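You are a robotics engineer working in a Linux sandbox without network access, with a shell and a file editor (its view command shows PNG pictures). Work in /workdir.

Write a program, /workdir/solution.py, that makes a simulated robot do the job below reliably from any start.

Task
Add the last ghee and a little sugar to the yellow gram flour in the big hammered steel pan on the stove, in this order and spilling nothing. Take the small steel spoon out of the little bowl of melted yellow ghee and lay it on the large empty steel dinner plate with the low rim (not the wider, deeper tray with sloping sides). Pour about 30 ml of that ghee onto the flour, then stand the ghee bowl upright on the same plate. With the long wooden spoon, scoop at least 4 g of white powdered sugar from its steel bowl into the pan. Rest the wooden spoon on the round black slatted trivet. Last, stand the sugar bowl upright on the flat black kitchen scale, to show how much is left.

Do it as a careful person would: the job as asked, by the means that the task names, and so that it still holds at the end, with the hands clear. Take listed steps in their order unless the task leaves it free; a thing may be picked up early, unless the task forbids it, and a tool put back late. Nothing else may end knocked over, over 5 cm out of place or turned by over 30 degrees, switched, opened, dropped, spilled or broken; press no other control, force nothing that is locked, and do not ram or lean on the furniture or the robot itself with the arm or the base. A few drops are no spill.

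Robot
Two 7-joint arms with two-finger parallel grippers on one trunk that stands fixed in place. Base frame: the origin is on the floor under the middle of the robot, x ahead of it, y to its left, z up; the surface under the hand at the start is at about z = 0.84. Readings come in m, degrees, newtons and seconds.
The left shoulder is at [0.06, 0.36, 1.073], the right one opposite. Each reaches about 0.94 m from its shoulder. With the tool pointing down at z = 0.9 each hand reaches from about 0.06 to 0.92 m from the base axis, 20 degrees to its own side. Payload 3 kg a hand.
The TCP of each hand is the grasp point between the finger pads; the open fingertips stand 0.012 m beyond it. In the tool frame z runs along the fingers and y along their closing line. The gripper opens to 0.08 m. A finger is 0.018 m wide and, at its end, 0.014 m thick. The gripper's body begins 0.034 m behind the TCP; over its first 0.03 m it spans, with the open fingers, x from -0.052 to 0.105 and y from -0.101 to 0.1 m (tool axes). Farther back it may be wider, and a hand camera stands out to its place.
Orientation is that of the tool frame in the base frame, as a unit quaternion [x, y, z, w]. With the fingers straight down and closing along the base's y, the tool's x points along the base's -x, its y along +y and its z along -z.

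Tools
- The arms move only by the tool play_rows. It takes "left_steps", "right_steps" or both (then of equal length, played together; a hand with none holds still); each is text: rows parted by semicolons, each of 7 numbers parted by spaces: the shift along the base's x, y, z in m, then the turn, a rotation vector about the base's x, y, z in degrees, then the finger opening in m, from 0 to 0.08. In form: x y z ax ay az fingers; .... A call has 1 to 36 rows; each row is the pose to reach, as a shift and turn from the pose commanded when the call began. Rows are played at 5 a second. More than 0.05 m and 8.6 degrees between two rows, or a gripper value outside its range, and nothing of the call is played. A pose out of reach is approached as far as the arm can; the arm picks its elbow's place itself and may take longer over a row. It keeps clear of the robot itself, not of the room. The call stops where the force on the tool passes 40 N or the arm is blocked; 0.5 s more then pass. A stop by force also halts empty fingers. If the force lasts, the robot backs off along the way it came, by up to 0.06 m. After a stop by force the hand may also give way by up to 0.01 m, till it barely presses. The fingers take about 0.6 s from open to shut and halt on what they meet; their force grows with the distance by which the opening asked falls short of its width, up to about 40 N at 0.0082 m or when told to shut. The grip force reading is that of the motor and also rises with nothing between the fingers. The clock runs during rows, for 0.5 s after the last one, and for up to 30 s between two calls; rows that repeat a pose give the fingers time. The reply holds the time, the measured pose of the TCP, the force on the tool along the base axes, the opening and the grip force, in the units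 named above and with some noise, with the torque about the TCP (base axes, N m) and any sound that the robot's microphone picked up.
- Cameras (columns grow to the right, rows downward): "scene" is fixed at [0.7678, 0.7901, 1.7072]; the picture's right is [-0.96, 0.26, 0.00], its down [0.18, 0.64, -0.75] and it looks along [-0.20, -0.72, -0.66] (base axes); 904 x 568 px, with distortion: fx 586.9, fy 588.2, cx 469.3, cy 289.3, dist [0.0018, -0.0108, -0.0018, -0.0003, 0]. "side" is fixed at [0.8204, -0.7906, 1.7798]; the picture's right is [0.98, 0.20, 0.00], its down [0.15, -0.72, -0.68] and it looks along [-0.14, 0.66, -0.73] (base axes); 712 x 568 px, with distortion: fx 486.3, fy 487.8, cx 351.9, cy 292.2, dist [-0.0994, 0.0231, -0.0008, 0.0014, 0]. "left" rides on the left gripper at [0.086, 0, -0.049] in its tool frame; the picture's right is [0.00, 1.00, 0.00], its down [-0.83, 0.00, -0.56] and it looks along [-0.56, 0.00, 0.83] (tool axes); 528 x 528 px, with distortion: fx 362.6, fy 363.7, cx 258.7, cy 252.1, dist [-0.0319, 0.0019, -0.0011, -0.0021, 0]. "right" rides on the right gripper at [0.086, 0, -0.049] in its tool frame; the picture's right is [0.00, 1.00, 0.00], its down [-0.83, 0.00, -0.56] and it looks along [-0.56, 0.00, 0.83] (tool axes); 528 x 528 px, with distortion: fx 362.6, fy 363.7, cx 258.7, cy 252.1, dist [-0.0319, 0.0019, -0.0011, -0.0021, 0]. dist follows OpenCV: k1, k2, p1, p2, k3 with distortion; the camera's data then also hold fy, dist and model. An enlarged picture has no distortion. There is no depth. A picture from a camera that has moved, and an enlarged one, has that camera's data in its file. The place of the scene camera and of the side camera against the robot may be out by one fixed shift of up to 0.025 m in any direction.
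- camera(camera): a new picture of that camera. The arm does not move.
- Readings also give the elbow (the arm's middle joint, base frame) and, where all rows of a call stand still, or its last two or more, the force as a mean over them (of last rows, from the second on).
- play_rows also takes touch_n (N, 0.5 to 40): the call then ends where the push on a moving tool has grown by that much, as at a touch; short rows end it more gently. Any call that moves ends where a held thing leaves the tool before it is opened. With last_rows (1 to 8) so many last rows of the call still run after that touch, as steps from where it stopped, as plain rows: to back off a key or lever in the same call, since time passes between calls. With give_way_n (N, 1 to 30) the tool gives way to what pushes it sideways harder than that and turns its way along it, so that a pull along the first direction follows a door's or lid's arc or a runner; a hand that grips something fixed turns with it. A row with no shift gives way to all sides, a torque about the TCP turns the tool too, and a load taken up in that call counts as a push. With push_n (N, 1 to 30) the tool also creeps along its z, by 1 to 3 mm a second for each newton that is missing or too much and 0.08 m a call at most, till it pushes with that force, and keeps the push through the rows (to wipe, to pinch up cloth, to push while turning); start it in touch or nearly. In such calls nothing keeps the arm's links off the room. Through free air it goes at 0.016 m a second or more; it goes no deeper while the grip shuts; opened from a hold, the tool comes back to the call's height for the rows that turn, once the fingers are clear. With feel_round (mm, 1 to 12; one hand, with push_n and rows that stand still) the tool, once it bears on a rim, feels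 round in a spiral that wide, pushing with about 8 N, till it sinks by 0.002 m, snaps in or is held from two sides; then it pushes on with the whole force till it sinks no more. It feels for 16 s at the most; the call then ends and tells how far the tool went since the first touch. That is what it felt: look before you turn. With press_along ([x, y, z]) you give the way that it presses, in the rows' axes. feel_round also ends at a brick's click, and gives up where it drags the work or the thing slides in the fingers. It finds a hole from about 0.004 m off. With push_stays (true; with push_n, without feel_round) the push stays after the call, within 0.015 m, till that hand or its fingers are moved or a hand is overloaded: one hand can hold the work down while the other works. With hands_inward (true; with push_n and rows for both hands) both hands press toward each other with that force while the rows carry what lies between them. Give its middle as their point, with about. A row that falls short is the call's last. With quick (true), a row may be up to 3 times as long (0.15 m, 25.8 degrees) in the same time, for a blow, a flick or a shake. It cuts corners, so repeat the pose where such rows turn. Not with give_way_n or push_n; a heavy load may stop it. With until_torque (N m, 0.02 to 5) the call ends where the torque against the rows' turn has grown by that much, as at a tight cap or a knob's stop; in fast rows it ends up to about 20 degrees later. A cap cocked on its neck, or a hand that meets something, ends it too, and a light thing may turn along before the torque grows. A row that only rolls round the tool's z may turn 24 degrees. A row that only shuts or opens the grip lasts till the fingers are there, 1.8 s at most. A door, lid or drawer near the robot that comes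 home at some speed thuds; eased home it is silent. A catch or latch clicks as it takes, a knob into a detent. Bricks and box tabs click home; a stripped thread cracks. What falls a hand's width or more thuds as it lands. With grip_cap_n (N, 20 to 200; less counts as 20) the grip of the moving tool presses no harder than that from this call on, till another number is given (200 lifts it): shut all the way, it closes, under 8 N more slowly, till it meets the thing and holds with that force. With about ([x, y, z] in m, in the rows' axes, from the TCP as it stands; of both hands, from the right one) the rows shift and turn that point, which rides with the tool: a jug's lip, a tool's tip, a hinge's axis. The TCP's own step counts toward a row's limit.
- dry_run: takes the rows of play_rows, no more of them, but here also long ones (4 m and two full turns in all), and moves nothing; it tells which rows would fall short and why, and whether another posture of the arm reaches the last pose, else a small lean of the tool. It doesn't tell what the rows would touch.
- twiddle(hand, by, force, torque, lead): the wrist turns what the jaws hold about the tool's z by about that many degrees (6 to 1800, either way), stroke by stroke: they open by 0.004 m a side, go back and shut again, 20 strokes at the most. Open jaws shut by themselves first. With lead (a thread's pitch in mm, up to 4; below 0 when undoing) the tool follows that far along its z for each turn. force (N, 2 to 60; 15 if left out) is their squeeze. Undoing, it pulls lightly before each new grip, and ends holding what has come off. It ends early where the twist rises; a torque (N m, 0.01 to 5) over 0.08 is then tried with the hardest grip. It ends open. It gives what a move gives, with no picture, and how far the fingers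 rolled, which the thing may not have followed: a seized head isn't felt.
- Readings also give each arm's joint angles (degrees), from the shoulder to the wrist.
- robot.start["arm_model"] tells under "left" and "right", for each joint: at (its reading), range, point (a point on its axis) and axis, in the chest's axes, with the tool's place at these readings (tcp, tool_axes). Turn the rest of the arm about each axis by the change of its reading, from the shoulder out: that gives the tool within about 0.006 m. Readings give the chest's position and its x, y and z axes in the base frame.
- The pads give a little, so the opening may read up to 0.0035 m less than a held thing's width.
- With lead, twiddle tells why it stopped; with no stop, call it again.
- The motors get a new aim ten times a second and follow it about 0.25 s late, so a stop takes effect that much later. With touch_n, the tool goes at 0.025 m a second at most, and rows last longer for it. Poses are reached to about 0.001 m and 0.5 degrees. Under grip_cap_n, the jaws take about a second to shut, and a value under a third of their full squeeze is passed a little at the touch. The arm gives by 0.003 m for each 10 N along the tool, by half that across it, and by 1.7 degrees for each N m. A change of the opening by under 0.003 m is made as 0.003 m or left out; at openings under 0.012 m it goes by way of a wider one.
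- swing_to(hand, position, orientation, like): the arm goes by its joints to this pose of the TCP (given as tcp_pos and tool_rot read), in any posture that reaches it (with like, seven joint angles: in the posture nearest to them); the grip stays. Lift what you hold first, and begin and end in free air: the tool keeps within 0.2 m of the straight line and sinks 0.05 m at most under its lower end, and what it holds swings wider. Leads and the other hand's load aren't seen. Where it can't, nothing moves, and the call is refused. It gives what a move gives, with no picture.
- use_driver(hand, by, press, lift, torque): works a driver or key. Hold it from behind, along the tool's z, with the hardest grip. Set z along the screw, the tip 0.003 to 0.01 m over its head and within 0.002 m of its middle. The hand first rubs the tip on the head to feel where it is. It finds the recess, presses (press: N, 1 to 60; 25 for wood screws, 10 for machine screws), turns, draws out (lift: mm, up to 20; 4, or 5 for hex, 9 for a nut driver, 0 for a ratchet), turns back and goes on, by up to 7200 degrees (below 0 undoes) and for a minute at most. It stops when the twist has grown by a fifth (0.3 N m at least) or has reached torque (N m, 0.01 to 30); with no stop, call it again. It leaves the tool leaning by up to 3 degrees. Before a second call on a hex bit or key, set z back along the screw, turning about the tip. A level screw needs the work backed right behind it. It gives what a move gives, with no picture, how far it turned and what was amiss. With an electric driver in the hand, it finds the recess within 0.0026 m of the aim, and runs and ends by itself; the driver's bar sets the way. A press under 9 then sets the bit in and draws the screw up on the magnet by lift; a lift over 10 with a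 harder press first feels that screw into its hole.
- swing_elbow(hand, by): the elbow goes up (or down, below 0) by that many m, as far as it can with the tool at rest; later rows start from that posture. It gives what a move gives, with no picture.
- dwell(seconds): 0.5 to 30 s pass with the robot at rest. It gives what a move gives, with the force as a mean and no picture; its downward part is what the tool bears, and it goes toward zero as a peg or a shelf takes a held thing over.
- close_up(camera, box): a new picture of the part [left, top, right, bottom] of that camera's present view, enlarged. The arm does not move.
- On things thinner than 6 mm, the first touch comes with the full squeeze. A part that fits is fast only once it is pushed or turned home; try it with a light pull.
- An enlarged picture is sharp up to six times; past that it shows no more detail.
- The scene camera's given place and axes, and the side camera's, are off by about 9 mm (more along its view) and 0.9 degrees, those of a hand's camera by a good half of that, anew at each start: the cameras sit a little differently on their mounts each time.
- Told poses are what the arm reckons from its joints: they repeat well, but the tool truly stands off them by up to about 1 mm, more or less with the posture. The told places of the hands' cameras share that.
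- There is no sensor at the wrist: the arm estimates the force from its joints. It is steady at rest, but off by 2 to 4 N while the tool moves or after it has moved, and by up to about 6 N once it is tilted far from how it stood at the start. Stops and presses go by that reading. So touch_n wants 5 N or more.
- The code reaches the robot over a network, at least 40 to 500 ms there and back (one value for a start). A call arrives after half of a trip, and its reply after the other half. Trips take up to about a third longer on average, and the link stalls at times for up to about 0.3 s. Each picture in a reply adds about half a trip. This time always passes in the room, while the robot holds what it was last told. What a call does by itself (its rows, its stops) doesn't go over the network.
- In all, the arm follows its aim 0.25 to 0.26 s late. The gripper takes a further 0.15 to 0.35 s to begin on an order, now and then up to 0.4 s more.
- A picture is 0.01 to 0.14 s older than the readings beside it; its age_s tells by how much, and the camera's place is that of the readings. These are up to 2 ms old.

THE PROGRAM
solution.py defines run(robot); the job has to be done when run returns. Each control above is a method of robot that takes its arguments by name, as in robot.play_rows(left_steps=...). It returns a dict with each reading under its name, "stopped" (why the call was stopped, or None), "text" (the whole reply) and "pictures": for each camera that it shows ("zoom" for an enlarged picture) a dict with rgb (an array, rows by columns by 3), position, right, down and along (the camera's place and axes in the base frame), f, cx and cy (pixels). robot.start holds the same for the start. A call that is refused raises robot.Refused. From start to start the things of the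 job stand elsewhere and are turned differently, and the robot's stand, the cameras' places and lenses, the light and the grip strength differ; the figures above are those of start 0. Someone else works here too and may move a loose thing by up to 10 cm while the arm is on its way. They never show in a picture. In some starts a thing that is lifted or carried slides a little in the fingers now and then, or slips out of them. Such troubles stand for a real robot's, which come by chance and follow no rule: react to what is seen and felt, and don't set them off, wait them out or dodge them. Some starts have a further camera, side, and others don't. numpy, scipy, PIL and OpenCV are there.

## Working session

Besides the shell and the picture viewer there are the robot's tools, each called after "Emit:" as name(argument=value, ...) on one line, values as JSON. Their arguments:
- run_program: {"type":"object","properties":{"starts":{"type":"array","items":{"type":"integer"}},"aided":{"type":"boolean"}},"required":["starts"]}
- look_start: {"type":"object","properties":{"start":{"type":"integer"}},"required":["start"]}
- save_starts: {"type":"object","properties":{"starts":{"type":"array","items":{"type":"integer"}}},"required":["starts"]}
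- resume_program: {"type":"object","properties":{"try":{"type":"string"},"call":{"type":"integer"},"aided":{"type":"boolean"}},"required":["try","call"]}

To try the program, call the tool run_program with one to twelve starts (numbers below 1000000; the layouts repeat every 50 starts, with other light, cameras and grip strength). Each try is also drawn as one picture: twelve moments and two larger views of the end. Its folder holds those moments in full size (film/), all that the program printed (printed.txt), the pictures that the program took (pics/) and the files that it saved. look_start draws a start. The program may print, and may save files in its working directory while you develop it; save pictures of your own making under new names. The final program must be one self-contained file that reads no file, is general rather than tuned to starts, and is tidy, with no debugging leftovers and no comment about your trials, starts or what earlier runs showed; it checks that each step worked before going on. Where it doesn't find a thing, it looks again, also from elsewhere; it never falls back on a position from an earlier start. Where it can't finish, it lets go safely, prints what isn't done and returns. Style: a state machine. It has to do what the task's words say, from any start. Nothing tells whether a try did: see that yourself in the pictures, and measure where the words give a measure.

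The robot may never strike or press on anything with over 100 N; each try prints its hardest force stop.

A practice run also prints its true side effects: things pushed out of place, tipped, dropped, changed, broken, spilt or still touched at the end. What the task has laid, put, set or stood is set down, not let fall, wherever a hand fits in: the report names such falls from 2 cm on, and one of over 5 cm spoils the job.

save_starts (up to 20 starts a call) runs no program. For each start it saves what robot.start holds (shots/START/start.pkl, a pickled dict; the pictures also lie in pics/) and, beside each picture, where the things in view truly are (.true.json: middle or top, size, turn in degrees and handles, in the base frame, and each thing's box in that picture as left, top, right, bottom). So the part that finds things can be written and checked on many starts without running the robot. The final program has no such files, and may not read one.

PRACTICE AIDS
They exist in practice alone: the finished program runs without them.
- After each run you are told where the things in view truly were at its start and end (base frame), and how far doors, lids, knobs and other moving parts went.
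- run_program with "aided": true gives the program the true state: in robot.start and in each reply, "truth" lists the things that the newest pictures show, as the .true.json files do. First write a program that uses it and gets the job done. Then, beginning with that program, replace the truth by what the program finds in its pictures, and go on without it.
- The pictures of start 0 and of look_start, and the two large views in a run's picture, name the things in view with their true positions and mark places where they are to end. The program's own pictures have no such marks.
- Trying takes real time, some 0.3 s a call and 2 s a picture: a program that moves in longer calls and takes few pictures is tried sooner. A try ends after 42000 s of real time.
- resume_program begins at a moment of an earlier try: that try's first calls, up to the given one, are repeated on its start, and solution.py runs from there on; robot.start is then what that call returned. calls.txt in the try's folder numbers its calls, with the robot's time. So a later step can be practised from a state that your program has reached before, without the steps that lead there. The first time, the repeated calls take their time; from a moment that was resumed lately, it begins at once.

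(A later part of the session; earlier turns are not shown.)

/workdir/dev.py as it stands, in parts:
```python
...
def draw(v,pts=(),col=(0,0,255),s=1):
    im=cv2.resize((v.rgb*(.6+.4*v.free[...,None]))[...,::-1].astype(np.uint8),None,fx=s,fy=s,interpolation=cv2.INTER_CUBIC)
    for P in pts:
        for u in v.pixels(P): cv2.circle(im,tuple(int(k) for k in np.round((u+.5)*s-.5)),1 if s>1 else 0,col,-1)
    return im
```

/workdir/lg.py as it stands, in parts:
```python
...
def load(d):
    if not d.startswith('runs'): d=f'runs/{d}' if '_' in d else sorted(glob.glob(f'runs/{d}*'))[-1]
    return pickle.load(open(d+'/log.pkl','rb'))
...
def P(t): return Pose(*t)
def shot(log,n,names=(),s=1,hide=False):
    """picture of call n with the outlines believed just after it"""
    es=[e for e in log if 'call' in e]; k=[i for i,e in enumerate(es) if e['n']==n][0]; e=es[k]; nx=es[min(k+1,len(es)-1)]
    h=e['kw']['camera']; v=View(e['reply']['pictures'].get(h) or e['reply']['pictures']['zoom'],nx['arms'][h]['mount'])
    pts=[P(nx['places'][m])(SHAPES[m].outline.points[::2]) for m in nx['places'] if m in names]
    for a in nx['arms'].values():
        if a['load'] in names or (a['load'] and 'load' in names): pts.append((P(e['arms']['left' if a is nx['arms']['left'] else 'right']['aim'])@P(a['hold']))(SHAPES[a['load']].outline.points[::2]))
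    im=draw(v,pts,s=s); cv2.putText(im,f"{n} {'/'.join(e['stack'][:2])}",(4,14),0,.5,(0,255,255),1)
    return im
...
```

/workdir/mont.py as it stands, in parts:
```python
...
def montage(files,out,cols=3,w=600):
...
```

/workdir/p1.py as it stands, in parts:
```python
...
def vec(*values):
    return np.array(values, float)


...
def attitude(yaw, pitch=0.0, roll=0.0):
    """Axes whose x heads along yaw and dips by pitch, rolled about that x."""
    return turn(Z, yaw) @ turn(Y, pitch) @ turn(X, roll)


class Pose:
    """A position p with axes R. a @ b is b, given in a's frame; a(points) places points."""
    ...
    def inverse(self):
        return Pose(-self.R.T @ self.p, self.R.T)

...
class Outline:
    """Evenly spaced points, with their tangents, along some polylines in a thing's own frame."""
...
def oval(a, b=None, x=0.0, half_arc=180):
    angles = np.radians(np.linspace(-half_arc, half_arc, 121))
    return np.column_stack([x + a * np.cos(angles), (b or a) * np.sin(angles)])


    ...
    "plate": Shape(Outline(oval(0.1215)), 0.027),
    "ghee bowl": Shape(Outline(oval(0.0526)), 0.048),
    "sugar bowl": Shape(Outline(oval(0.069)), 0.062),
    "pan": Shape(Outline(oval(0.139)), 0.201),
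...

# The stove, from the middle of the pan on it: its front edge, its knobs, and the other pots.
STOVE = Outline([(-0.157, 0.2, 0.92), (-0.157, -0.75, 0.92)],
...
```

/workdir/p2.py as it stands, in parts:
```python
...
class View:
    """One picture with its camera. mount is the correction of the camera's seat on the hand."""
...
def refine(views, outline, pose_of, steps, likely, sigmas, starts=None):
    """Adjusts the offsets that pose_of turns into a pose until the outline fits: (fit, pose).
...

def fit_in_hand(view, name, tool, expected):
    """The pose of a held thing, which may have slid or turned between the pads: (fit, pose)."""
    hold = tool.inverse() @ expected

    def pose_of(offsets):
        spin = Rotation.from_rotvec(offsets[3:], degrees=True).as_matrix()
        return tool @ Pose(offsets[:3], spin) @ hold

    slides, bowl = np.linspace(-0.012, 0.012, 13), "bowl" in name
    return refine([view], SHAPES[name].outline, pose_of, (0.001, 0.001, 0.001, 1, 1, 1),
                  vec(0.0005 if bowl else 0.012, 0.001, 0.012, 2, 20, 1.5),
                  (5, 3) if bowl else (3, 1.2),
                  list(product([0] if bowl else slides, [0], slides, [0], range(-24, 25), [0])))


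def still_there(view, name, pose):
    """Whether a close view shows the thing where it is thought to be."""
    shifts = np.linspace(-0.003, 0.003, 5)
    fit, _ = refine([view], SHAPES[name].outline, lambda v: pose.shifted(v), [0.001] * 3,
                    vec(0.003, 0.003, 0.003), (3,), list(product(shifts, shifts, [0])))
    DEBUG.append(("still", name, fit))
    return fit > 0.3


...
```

View /workdir/tmp/m.jpg

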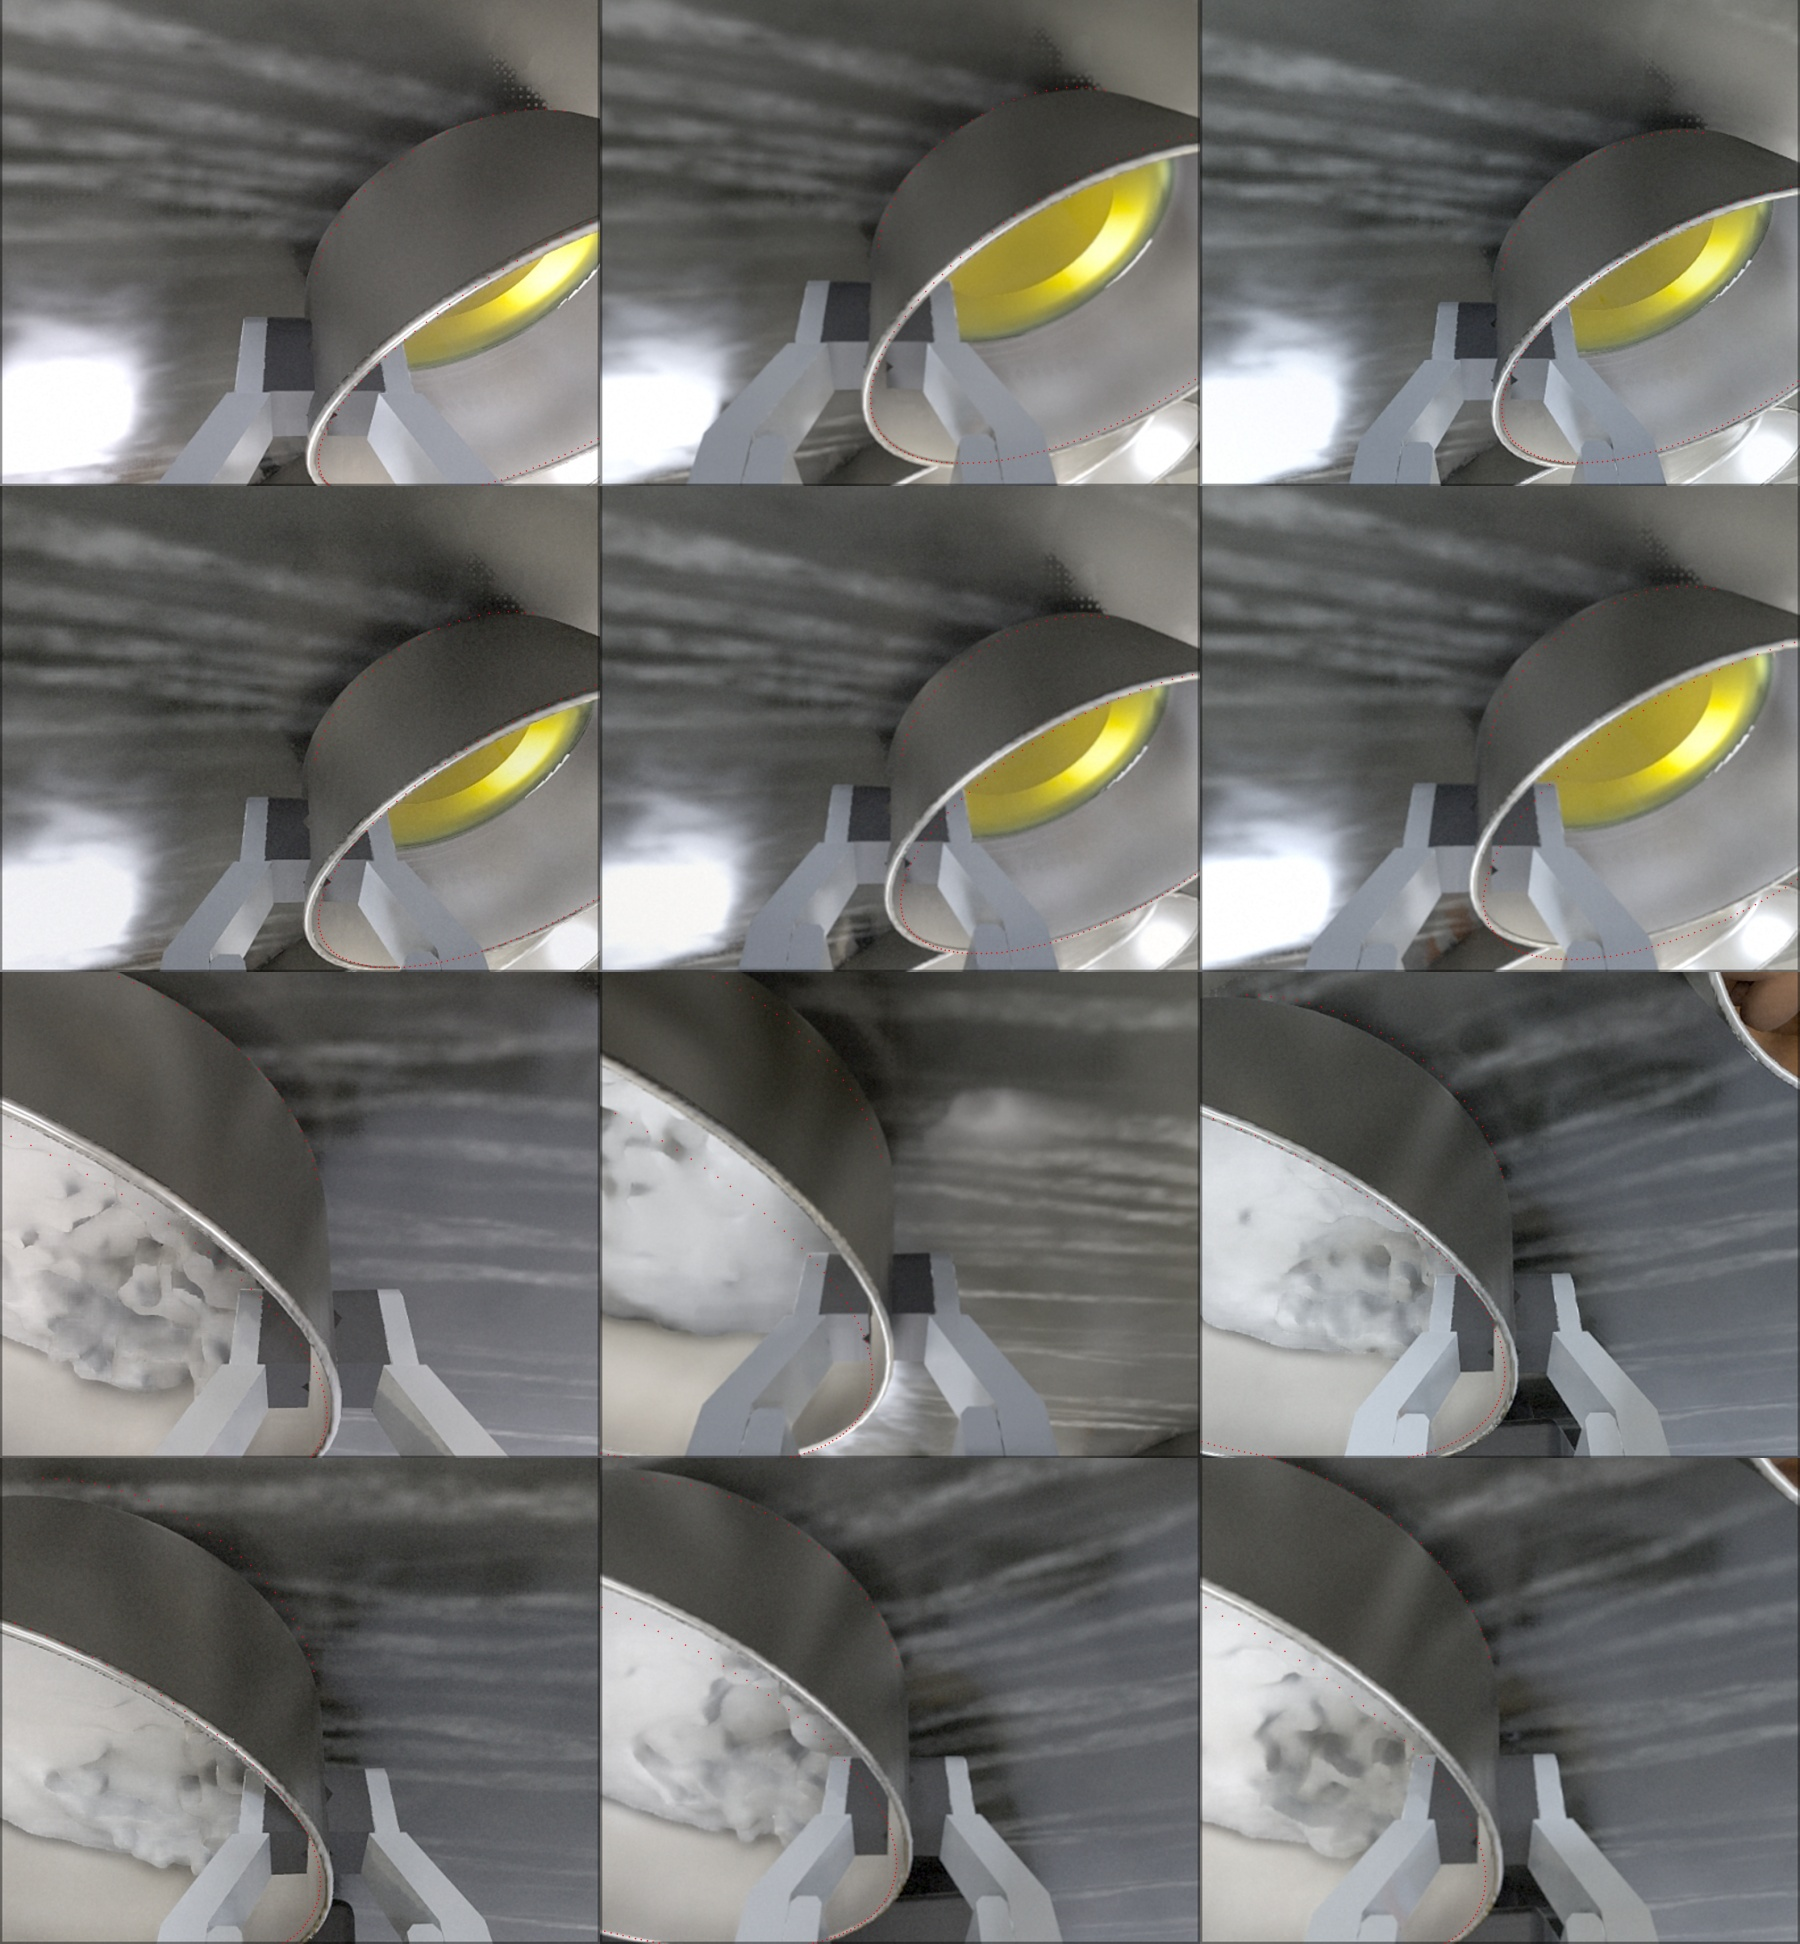

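```bash
cd /workdir && python3 - <<'E'
s=open('p1.py').read()
s=s.replace('''# The stove, from the middle''','''# What the hand's own camera sees of a bowl that it holds by the rim: the rim, and part of the foot.
HELD = {name: Outline(oval(rim), Pose((0, 0, -depth), attitude(yaw))(oval(foot, half_arc=50)))
        for name, rim, foot, depth, yaw in (("ghee bowl", 0.0526, 0.0435, 0.037, 35),
                                            ("sugar bowl", 0.069, 0.066, 0.055, -45))}

# The stove, from the middle''')
s=s.replace("return np.column_stack([x + a * np.cos(angles), (b or a) * np.sin(angles)])","return np.column_stack([x + a * np.cos(angles), (b or a) * np.sin(angles), 0 * angles])")
open('p1.py','w').write(s)
s=open('p2.py').read()
a=s.index('def fit_in_hand('); b=s.index('def still_there(')
s=s[:a]+'''def fit_in_hand(view, outline, tool, hold, shifts, turns, sigmas):
    """The pose in the tool frame of a thing that may have moved there from hold: (fit, pose).

    shifts (m) and turns (degrees) tell how far it is likely to go along and about the tool's axes.
    """
    likely, steps = vec(*shifts, *turns), vec(0.001, 0.001, 0.001, 1, 1, 1)
    free = likely > 0

    def pose_of(offsets):
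        move = np.zeros(6)
        move[free] = offsets
        return tool @ Pose(move[:3], Rotation.from_rotvec(move[3:], degrees=True).as_matrix()) @ hold

    ticks = [1.5 * step * np.arange(-(size // step), size // step + 1) if size > 3 * step else [0]
             for size, step in zip(likely[free], steps[free])]
    fit, pose = refine([view], outline, pose_of, steps[free], likely[free], sigmas,
                       list(product(*ticks)))
    return fit, tool.inverse() @ pose


'''+s[b:]
open('p2.py','w').write(s)
E
cat > t19.py <<'E'
from lg import *
def desc(a,b):
    m=b@a.inverse(); return f"{(m.p*1000).round(1)}{Rotation.from_matrix(m.R).as_rotvec(degrees=True).round(1)}".replace('  ',' ')
ims=[]
for name in ('ghee bowl','sugar bowl'):
  for d in ['014_start%d'%s for s in (1,6,9,10,11,12)]+['013_start%d'%s for s in (2,5,8,1)]:
    log=load(d)
    es=[e for e in log if e.get('call')=='camera' and e['kw']['camera']=='left' and e['arms']['left']['load']==name][:6]
    if d=='013_start1': es=[[e for e in load('014_start1') if e.get('call')=='camera' and e['kw']['camera']=='left' and e['arms']['left']['load']==name][0]]+es
    out=f'{d[2:]} {name[:2]}'; t0=time.time()
    for k,e in enumerate(es):
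        a=e['arms']['left']; v=View(e['reply']['pictures']['left'],a['mount']); T=P(a['aim'])
        if k==0:
            f,hold=fit_in_hand(v,HELD[name],T,P(a['hold']),(.005,.002,.004),(0,0,0),(5,3)); out+=f' ref {f:.2f} {desc(P(a["hold"]),hold)}\n    '; h=hold
        else:
            f,h=fit_in_hand(v,HELD[name],T,hold,(.001,.0005,.015),(2,6,0),(5,3)); out+=f' |{f:.2f} {desc(hold,h)}'
        if k in(0,2): ims.append(draw(v,[(T@h)(HELD[name].points)])[100:])
    print(out.replace('0. ','0 '))
montage(ims,'tmp/m.jpg',6,330)
E
python3 t19.py
```

```text
4_start1 gh ref 1.36 [ 0.3 -1.9 -1.1][ 0 -0 0.]
     |1.32 [0.2 0.1 0.8][-1.2 0.3 0 ] |1.34 [0.3 0.1 0.8][-1.3 0.3 0 ] |0.76 [ 0  0.2 -1.4][-0.8 0.8 0 ] |0.98 [-0.6 0.1 0.2][-1.2 0.3 -0 ] |1.28 [ 0 -0.2 0.7][-0.7 -0.3 -0 ]
4_start6 gh ref 1.24 [-0.3 -1.1 -1.3][ 0 -0 0.]
     |1.16 [ 0.6 -0.1 1.7][-1.8 0.4 -0 ] |1.16 [ 0.6 -0  1.8][-1.8 0.4 -0 ] |0.88 [-0.1 0.2 1.1][-2.  1.6 -0 ] |1.27 [-0.2 0.4 1.4][-1.7 0.5 0 ] |1.11 [-0.1 0.2 0.8][-1.9 1.6 0 ]
4_start9 gh ref 1.45 [ 1.7 -1.9 -2.1][ 0 -0 0.]
     |1.34 [-0.1 0.1 0.2][-1.1 0.5 0 ] |1.35 [-0.1 0.2 0.2][-1.1 0.5 0 ] |0.94 [-0.1 0.2 0.6][-1.6 1.5 0 ] |1.30 [-0.3 0.1 0.5][-1.6 0.6 0 ] |0.90 [-0.4 0.4 0.3][-1.3 0.8 0 ]
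4_start10 gh ref 1.41 [-0.3 -2.7 -1.3][ 0 0 -0.]
     |1.25 [ 0.2 -0.1 0.7][-0.5 0.3 0 ] |1.23 [ 0.2 -0.1 0.7][-0.6 0.3 0 ] |0.83 [0.1 0.1 0.2][-1.3 1.7 -0 ] |1.17 [-0.1 0.1 0.2][-0.8 0.2 -0 ] |0.76 [-0.2 0  0.1][ 0.2 0.5 -0 ]
4_start11 gh ref 1.32 [ 1.4 -2.9 -0.8][-0 0 -0.]
     |1.30 [-0  0.1 1.7][-1.9 0.6 0 ] |1.30 [-0  0.1 1.6][-1.9 0.6 0 ] |0.92 [-0.2 0.1 0.4][-2.1 1.7 0 ] |1.16 [-0.3 0.2 1. ][-2.  0.3 -0 ] |1.22 [0.1 0.1 0.1][-1.1 0.6 0 ]
4_start12 gh ref 1.26 [-1.1 -2.3 2.4][-0 -0 -0.]
     |1.21 [0 0 1.4][-2.  0.9 0 ] |1.21 [0 0.1 1.4][-2.  0.9 -0 ] |0.90 [-0 -0.1 0.8][-1.6 1.9 0 ] |1.28 [ 0.4 -0.2 0.7][-1.8 0.4 0 ] |1.41 [ 0.4 -0.1 1.2][-1.6 0.8 -0 ]
3_start2 gh ref 1.00 [ 2.9 -0.7 2.8][-0 0 0.]
     |0.58 [ 0 -0  2.3][0.1 5.7 0 ] |0.92 [ 0.1 -0.2 -1.1][-0.8 -0.5 -0 ] |1.09 [ 0.5 -0 -0.4][-0.3 -0.3 -0 ]
3_start5 gh ref 0.84 [-0.5 -2.5 -0.7][-0 -0 0.]
     |0.67 [ 0 -0.1 5.3][ 1.5 8.5 -0 ] |0.74 [ 0.2 0.2 -0.3][-0.8 -0.3 -0 ] |0.84 [ 0.6 -0.1 -0.3][ 0.2 0.2 -0 ]
3_start8 gh ref 1.13 [ 4.4 -1.5 1.7][-0 0 -0.]
     |0.91 [-0.3 0.1 0.9][-1.5 0.7 0 ] |1.35 [-0.6 0.4 0.8][-0.8 -0.7 -0 ] |1.60 [0.3 0.1 0.6][ 0.1 -1.1 0 ]
3_start1 gh ref 1.36 [ 0.3 -1.9 -1.1][ 0 -0 0.]
     |1.10 [-0.2 0.1 12.7][-1.4 0.9 -0 ] |0.70 [-0.1 0.1 10.7][-1.  2.1 -0 ] |0.93 [-0.3 0.2 11.8][-1.1 0.7 0 ] |0.94 [-0.2 0 15.2][0.5 1. 0 ]
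4_start1 su ref 0.80 [-0  1.  0.9][ 0 0 -0.]
     |0.85 [ 0.4 0.2 -0.2][ 1.2 -1.6 0 ] |0.84 [ 0.4 0.2 -0.2][ 1.1 -1.6 0 ] |0.72 [ 0.5 -0.2 -1.6][ 1.1 -1.3 0 ]
4_start6 su ref 1.11 [3. 2.5 1. ][0 0 0.]
     |1.11 [-0.1 -0  1.4][ 0.7 -1.1 0 ] |1.09 [-0.2 0  1.5][ 0.7 -1.1 0 ] |1.16 [-0.4 0.2 0.6][ 0.1 -2.5 -0 ]
4_start9 su ref 0.92 [-2.4 3. -0.1][ 0 0 -0.]
     |1.08 [-0.1 -0.2 -0.3][ 1.1 -1.1 -0 ] |1.08 [-0.1 -0.3 -0.3][ 1. -1.2 0 ] |1.34 [0.4 0.1 1.9][ 0.8 -2.3 -0 ]
4_start10 su ref 0.97 [-7. -1.5 6.5][0 0 0.]
     |0.96 [-0.1 0.2 0.3][ 0.6 -0.4 0 ] |0.95 [-0  0.2 -0 ][ 0.5 -0.6 0 ] |1.07 [-0.3 -0.1 -1.6][ 0.9 -1.1 -0 ]
4_start11 su ref 0.95 [ 1.8 0.7 -1.1][0 0 0.]
     |0.94 [-0.1 0.2 2.3][ 1.3 -2.8 -0 ] |0.91 [-0.1 0.1 2.3][ 1.2 -2.9 -0 ] |1.29 [-0.8 -0.2 3.1][ 1.4 -1.3 0 ]
4_start12 su ref 0.92 [-2. -1.3 6.9][-0 0 0.]
     |0.89 [ 0 -0.1 0 ][ 0.9 -0.1 -0 ] |0.88 [-0 -0.1 0.3][ 1.1 -0 -0 ] |1.05 [ 0.2 0.3 -4.8][-0.6 -2.9 -0 ]
3_start2 su ref 0.61 [-8.6 -0.6 5.6][ 0 -0 -0.]
     |0.86 [-0.1 0  2.1][ 0.9 0.7 -0 ] |0.87 [-0  0  2.3][ 1.1 0.9 -0 ] |0.87 [-0 -0  2.2][ 0.9 0.7 -0 ] |0.87 [-0.1 0  2.3][0.9 0.8 0 ] |0.86 [-0.1 0  2.2][ 0.9 0.8 -0 ]
3_start5 su
3_start8 su ref 0.76 [-3. -0.6 5.9][0 0 0.]
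     |0.99 [-0.3 0  1.6][ 1.5 -0.8 -0 ] |1.11 [-0.2 -0.2 7.6][ 1.1 -1.5 -0 ] |1.05 [-0.1 -0.2 7.4][ 0.4 -1.4 0 ] |1.03 [-0.2 -0.1 2.4][ 1.4 -2.9 -0 ] |1.05 [-0.3 -0.1 2.3][ 1.5 -2.8 -0 ]
3_start1 su ref 0.80 [-0  1.  0.9][ 0 0 -0.]
     |0.70 [ 0.1 -0.1 4.2][ 0 -0.7 -0 ] |0.89 [0.1 0.3 1.9][ 0.5 -1.5 -0 ] |0.77 [-0.5 -0.1 1.3][ 1.4 -1.8 0 ] |0.89 [0.2 0.3 0.9][ 0.6 -1.4 0 ] |0.77 [-0.1 -0.1 0.7][ 0.8 -2.5 0 ] |0.90 [0.1 0.2 1.5][ 0.6 -1.1 0 ]
```

```bash
cd /workdir; ls; wc -l p1.py p2.py p3.py p4.py pdev.py
```

```text
base.py
body.py
build.sh
dev.py
last.sh
lg.py
mont.py
p1.py
p2.py
p3.py
p4.py
pdev.py
pics
runs
shots
sim.py
slip.py
solution.py
start0
t1.py
t10.py
t11.py
t12.py
t13.py
t14.py
t15.py
t16.py
t17.py
t18.py
t19.py
t2.py
t3.py
t4.py
t5.py
t6.py
t7.py
t8.py
t9.py
tab.py
tmp
v.py
vis0.py
  211 p1.py
  343 p2.py
  165 p3.py
  499 p4.py
   26 pdev.py
 1244 total
```

```bash
cd /workdir; cat p1.py
```

```text
"""Adds ghee and sugar to the gram flour in the pan, with two arms and their hand cameras.

The job is a state machine (class Job). Every thing is found in the hand cameras' pictures by
its outline, looked at again just before it is handled, and checked after it has been set down.
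"""
from collections import Counter
from functools import cache
from itertools import combinations, product

import cv2
import numpy as np
from scipy.optimize import least_squares, minimize
from scipy.spatial import cKDTree
from scipy.spatial.transform import Rotation

# ------------------------------------------------------------------------------------ geometry

COUNTER = 0.84
X, Y, Z = np.eye(3)
DOWN = np.diag([-1.0, 1.0, -1.0])  # tool axes with the fingers down and the camera toward the robot
CAMERA_AT = np.array([0.086, 0.0, -0.049])  # hand camera, in the tool frame
CAMERA_TILT = 34.1


def vec(*values):
    return np.array(values, float)


def norm(v):
    return np.linalg.norm(v, axis=-1)


def unit(v):
    return v / norm(v)


def turn(axis, degrees):
    return Rotation.from_rotvec(unit(axis) * np.radians(degrees)).as_matrix()


def heading(degrees):
    return vec(np.cos(np.radians(degrees)), np.sin(np.radians(degrees)), 0)


def bearing(v):
    return np.degrees(np.arctan2(v[1], v[0]))


def wrap(degrees):
    return (degrees + 180) % 360 - 180


def at_height(point, z):
    return vec(point[0], point[1], z)


def attitude(yaw, pitch=0.0, roll=0.0):
    """Axes whose x heads along yaw and dips by pitch, rolled about that x."""
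    return turn(Z, yaw) @ turn(Y, pitch) @ turn(X, roll)


class Pose:
    """A position p with axes R. a @ b is b, given in a's frame; a(points) places points."""

    def __init__(self, p, R=np.eye(3)):
        self.p, self.R = np.array(p, float), R

    def __matmul__(self, other):
        return Pose(self.p + self.R @ other.p, self.R @ other.R)

    def __call__(self, points):
        return np.asarray(points) @ self.R.T + self.p

    def inverse(self):
        return Pose(-self.R.T @ self.p, self.R.T)

    def shifted(self, by):
        return Pose(self.p + by, self.R)

    def raised_to(self, z):
        return Pose(at_height(self.p, z), self.R)

    def turn_to(self, other):
        return Rotation.from_matrix(other.R @ self.R.T).as_rotvec(degrees=True)

    def toward(self, other, share):
        spin = Rotation.from_rotvec(share * self.turn_to(other), degrees=True).as_matrix()
        return Pose(self.p + share * (other.p - self.p), spin @ self.R)

    @property
    def yaw(self):
        return bearing(self.R[:, 0])

    @property
    def pitch(self):
        return -np.degrees(np.arcsin(self.R[2, 0]))

    @property
    def tilt(self):
        return np.degrees(np.arccos(np.clip(self.R[2, 2], -1, 1)))


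# ------------------------------------------------------------------------------ the things' shapes

class Outline:
    """Evenly spaced points, with their tangents, along some polylines in a thing's own frame."""

    def __init__(self, *lines, spacing=0.002):
        points, tangents = [], []
        for line in lines:
            line = np.asarray(line, float)
            line = np.pad(line, ((0, 0), (0, 3 - line.shape[1])))
            run = np.r_[0, np.cumsum(norm(np.diff(line, axis=0)))]
            marks = np.linspace(0, run[-1], int(run[-1] / spacing) + 2)
            even = np.column_stack([np.interp(marks, run, c) for c in line.T])
            points.append((even[1:] + even[:-1]) / 2)
            tangents.append(np.diff(even, axis=0))
        self.points, self.tangents = np.vstack(points), np.vstack(tangents)
        self.tangents /= norm(self.tangents)[:, None]


def oval(a, b=None, x=0.0, half_arc=180):
    angles = np.radians(np.linspace(-half_arc, half_arc, 121))
    return np.column_stack([x + a * np.cos(angles), (b or a) * np.sin(angles), 0 * angles])


def box(x0, x1, y0, y1):
    return [(x0, y0), (x1, y0), (x1, y1), (x0, y1), (x0, y0)]


def both_sides(edge):
    return [[(x, side * y) for x, y in edge] for side in (1, -1)]


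class Shape:
    """A thing's outline and how far its body reaches below that.

    yaws are the turns that look different. rests are the ways it may lie: the height of its
    origin above the floor and its pitch, the first for lying flat.
    """

    def __init__(self, outline, depth, yaws=(0,), rests=None):
        self.outline, self.depth, self.yaws = outline, depth, yaws
        self.rests = rests or [(depth, 0)]
        self.body = np.vstack([outline.points[::3], outline.points[::3] - depth * Z])


SLATS = [[(-np.sqrt(0.079 ** 2 - y * y), y), (np.sqrt(0.079 ** 2 - y * y), y)]
         for k in range(-3, 4) for y in (0.0205 * k - 0.004, 0.0205 * k + 0.004)]
WOODEN_HANDLE = both_sides([(-0.168, 0), (-0.166, 0.007), (-0.159, 0.0115), (0.067, 0.0085)])
SMALL_HANDLE = both_sides([(-0.071, 0), (-0.0685, 0.0042), (-0.0615, 0.007), (0.002, 0.003),
                           (0.0155, 0.0049)])
WOODEN_HEAD, WOODEN_TIP = 0.117 * X, 0.167 * X

# A spoon's x runs from its handle to its head, and the scale's away from its display.
SHAPES = {
    "plate": Shape(Outline(oval(0.1215)), 0.027),
    "ghee bowl": Shape(Outline(oval(0.0526)), 0.048),
    "sugar bowl": Shape(Outline(oval(0.069)), 0.062),
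    "pan": Shape(Outline(oval(0.139)), 0.201),
    "trivet": Shape(Outline(*[oval(0.09), oval(0.081)] * 2, *SLATS), 0.018, range(0, 180, 6)),
    "scale": Shape(Outline(box(-0.11, 0.11, -0.085, 0.085), *[box(-0.1, -0.074, -0.031, 0.031)] * 4,
                           [(0.089, -0.021), (0.089, 0.021)]), 0.018, range(0, 360, 5)),
    "wooden spoon": Shape(Outline(*WOODEN_HANDLE, oval(0.05, 0.0315, WOODEN_HEAD[0], 160)),
                          0.007, range(0, 360, 3), [(0.007, -1.3), (0.0225, 6)]),
    "small spoon": Shape(Outline(*SMALL_HANDLE, oval(0.0278, 0.0233, 0.043, 165), spacing=0.001),
                         0.009, range(0, 360, 4), [(0.008, -1), (0.0394, 29)]),
}

# What the hand's own camera sees of a bowl that it holds by the rim: the rim, and part of the foot.
HELD = {name: Outline(oval(rim), Pose((0, 0, -depth), attitude(yaw))(oval(foot, half_arc=50)))
        for name, rim, foot, depth, yaw in (("ghee bowl", 0.0526, 0.0435, 0.037, 35),
                                            ("sugar bowl", 0.069, 0.066, 0.055, -45))}

# The stove, from the middle of the pan on it: its front edge, its knobs, and the other pots.
STOVE = Outline([(-0.157, 0.2, 0.92), (-0.157, -0.75, 0.92)],
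                [(-0.197, -0.145, 0.91), (-0.197, -0.41, 0.91)],
                [(-0.11, -0.15, 1.07), (-0.11, -0.75, 1.07)], spacing=0.008).points

# The tops of the columns that the robot's own arms stand on.
SHOULDERS = np.vstack([Outline(oval(0.11), spacing=0.008).points + (0.06, y, 1.25)
                       for y in (-0.36, 0.36)])

# Inside of the ghee bowl: depth under the rim, radius there, and millilitres up to there.
GHEE_DEPTH, GHEE_RADIUS, GHEE_VOLUME = np.array([
    (0.0200, 0.0469, 154), (0.0300, 0.0446, 86), (0.0354, 0.0429, 53.5), (0.0380, 0.0410, 40.5),
    (0.0402, 0.0387, 30.5), (0.0427, 0.0343, 17.5), (0.0445, 0.0317, 8.5), (0.0463, 0.030, 0)]).T
# What the ghee bowl keeps (ml) after a few seconds at a tilt (degrees).
KEPT_VOLUME, KEPT_AT_TILT = np.array([(1, 80), (8.5, 66), (15.5, 60), (22, 56), (30, 52), (46, 45),
                                      (60, 40), (95, 29)]).T


def block(xs, ys, zs):
    """Points that fill a box."""
    ticks = [np.linspace(*ends, int(abs(ends[1] - ends[0]) / 0.015) + 2) for ends in (xs, ys, zs)]
    return np.stack(np.meshgrid(*ticks), -1).reshape(-1, 3)


@cache
def hand_parts(opening):
    """Convex parts of a hand in the tool frame: four for the fingers, then those of its body."""
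    fingers = []
    for side in (1, -1):
        pad, root = (side * (opening / 2 + vec(*ys)) for ys in ((0, 0.019), (0.011, 0.034)))
        fingers += [block((-0.01, 0.01), pad, (-0.01, 0.012)),
                    np.vstack([block((-0.012, 0.012), pad, (-0.009, -0.01)),
                               block((-0.014, 0.014), root, (-0.032, -0.036))])]
    return fingers + [block((-0.02, 0.02), (-0.1, 0.1), (-0.036, -0.05)),
                      block((-0.051, -0.026), (-0.04, 0.04), (-0.054, -0.068)),
                      block((0.075, 0.103), (-0.022, 0.022), (-0.058, -0.072)),
                      block((-0.06, 0.06), (-0.06, 0.06), (-0.13, -0.131))]
```

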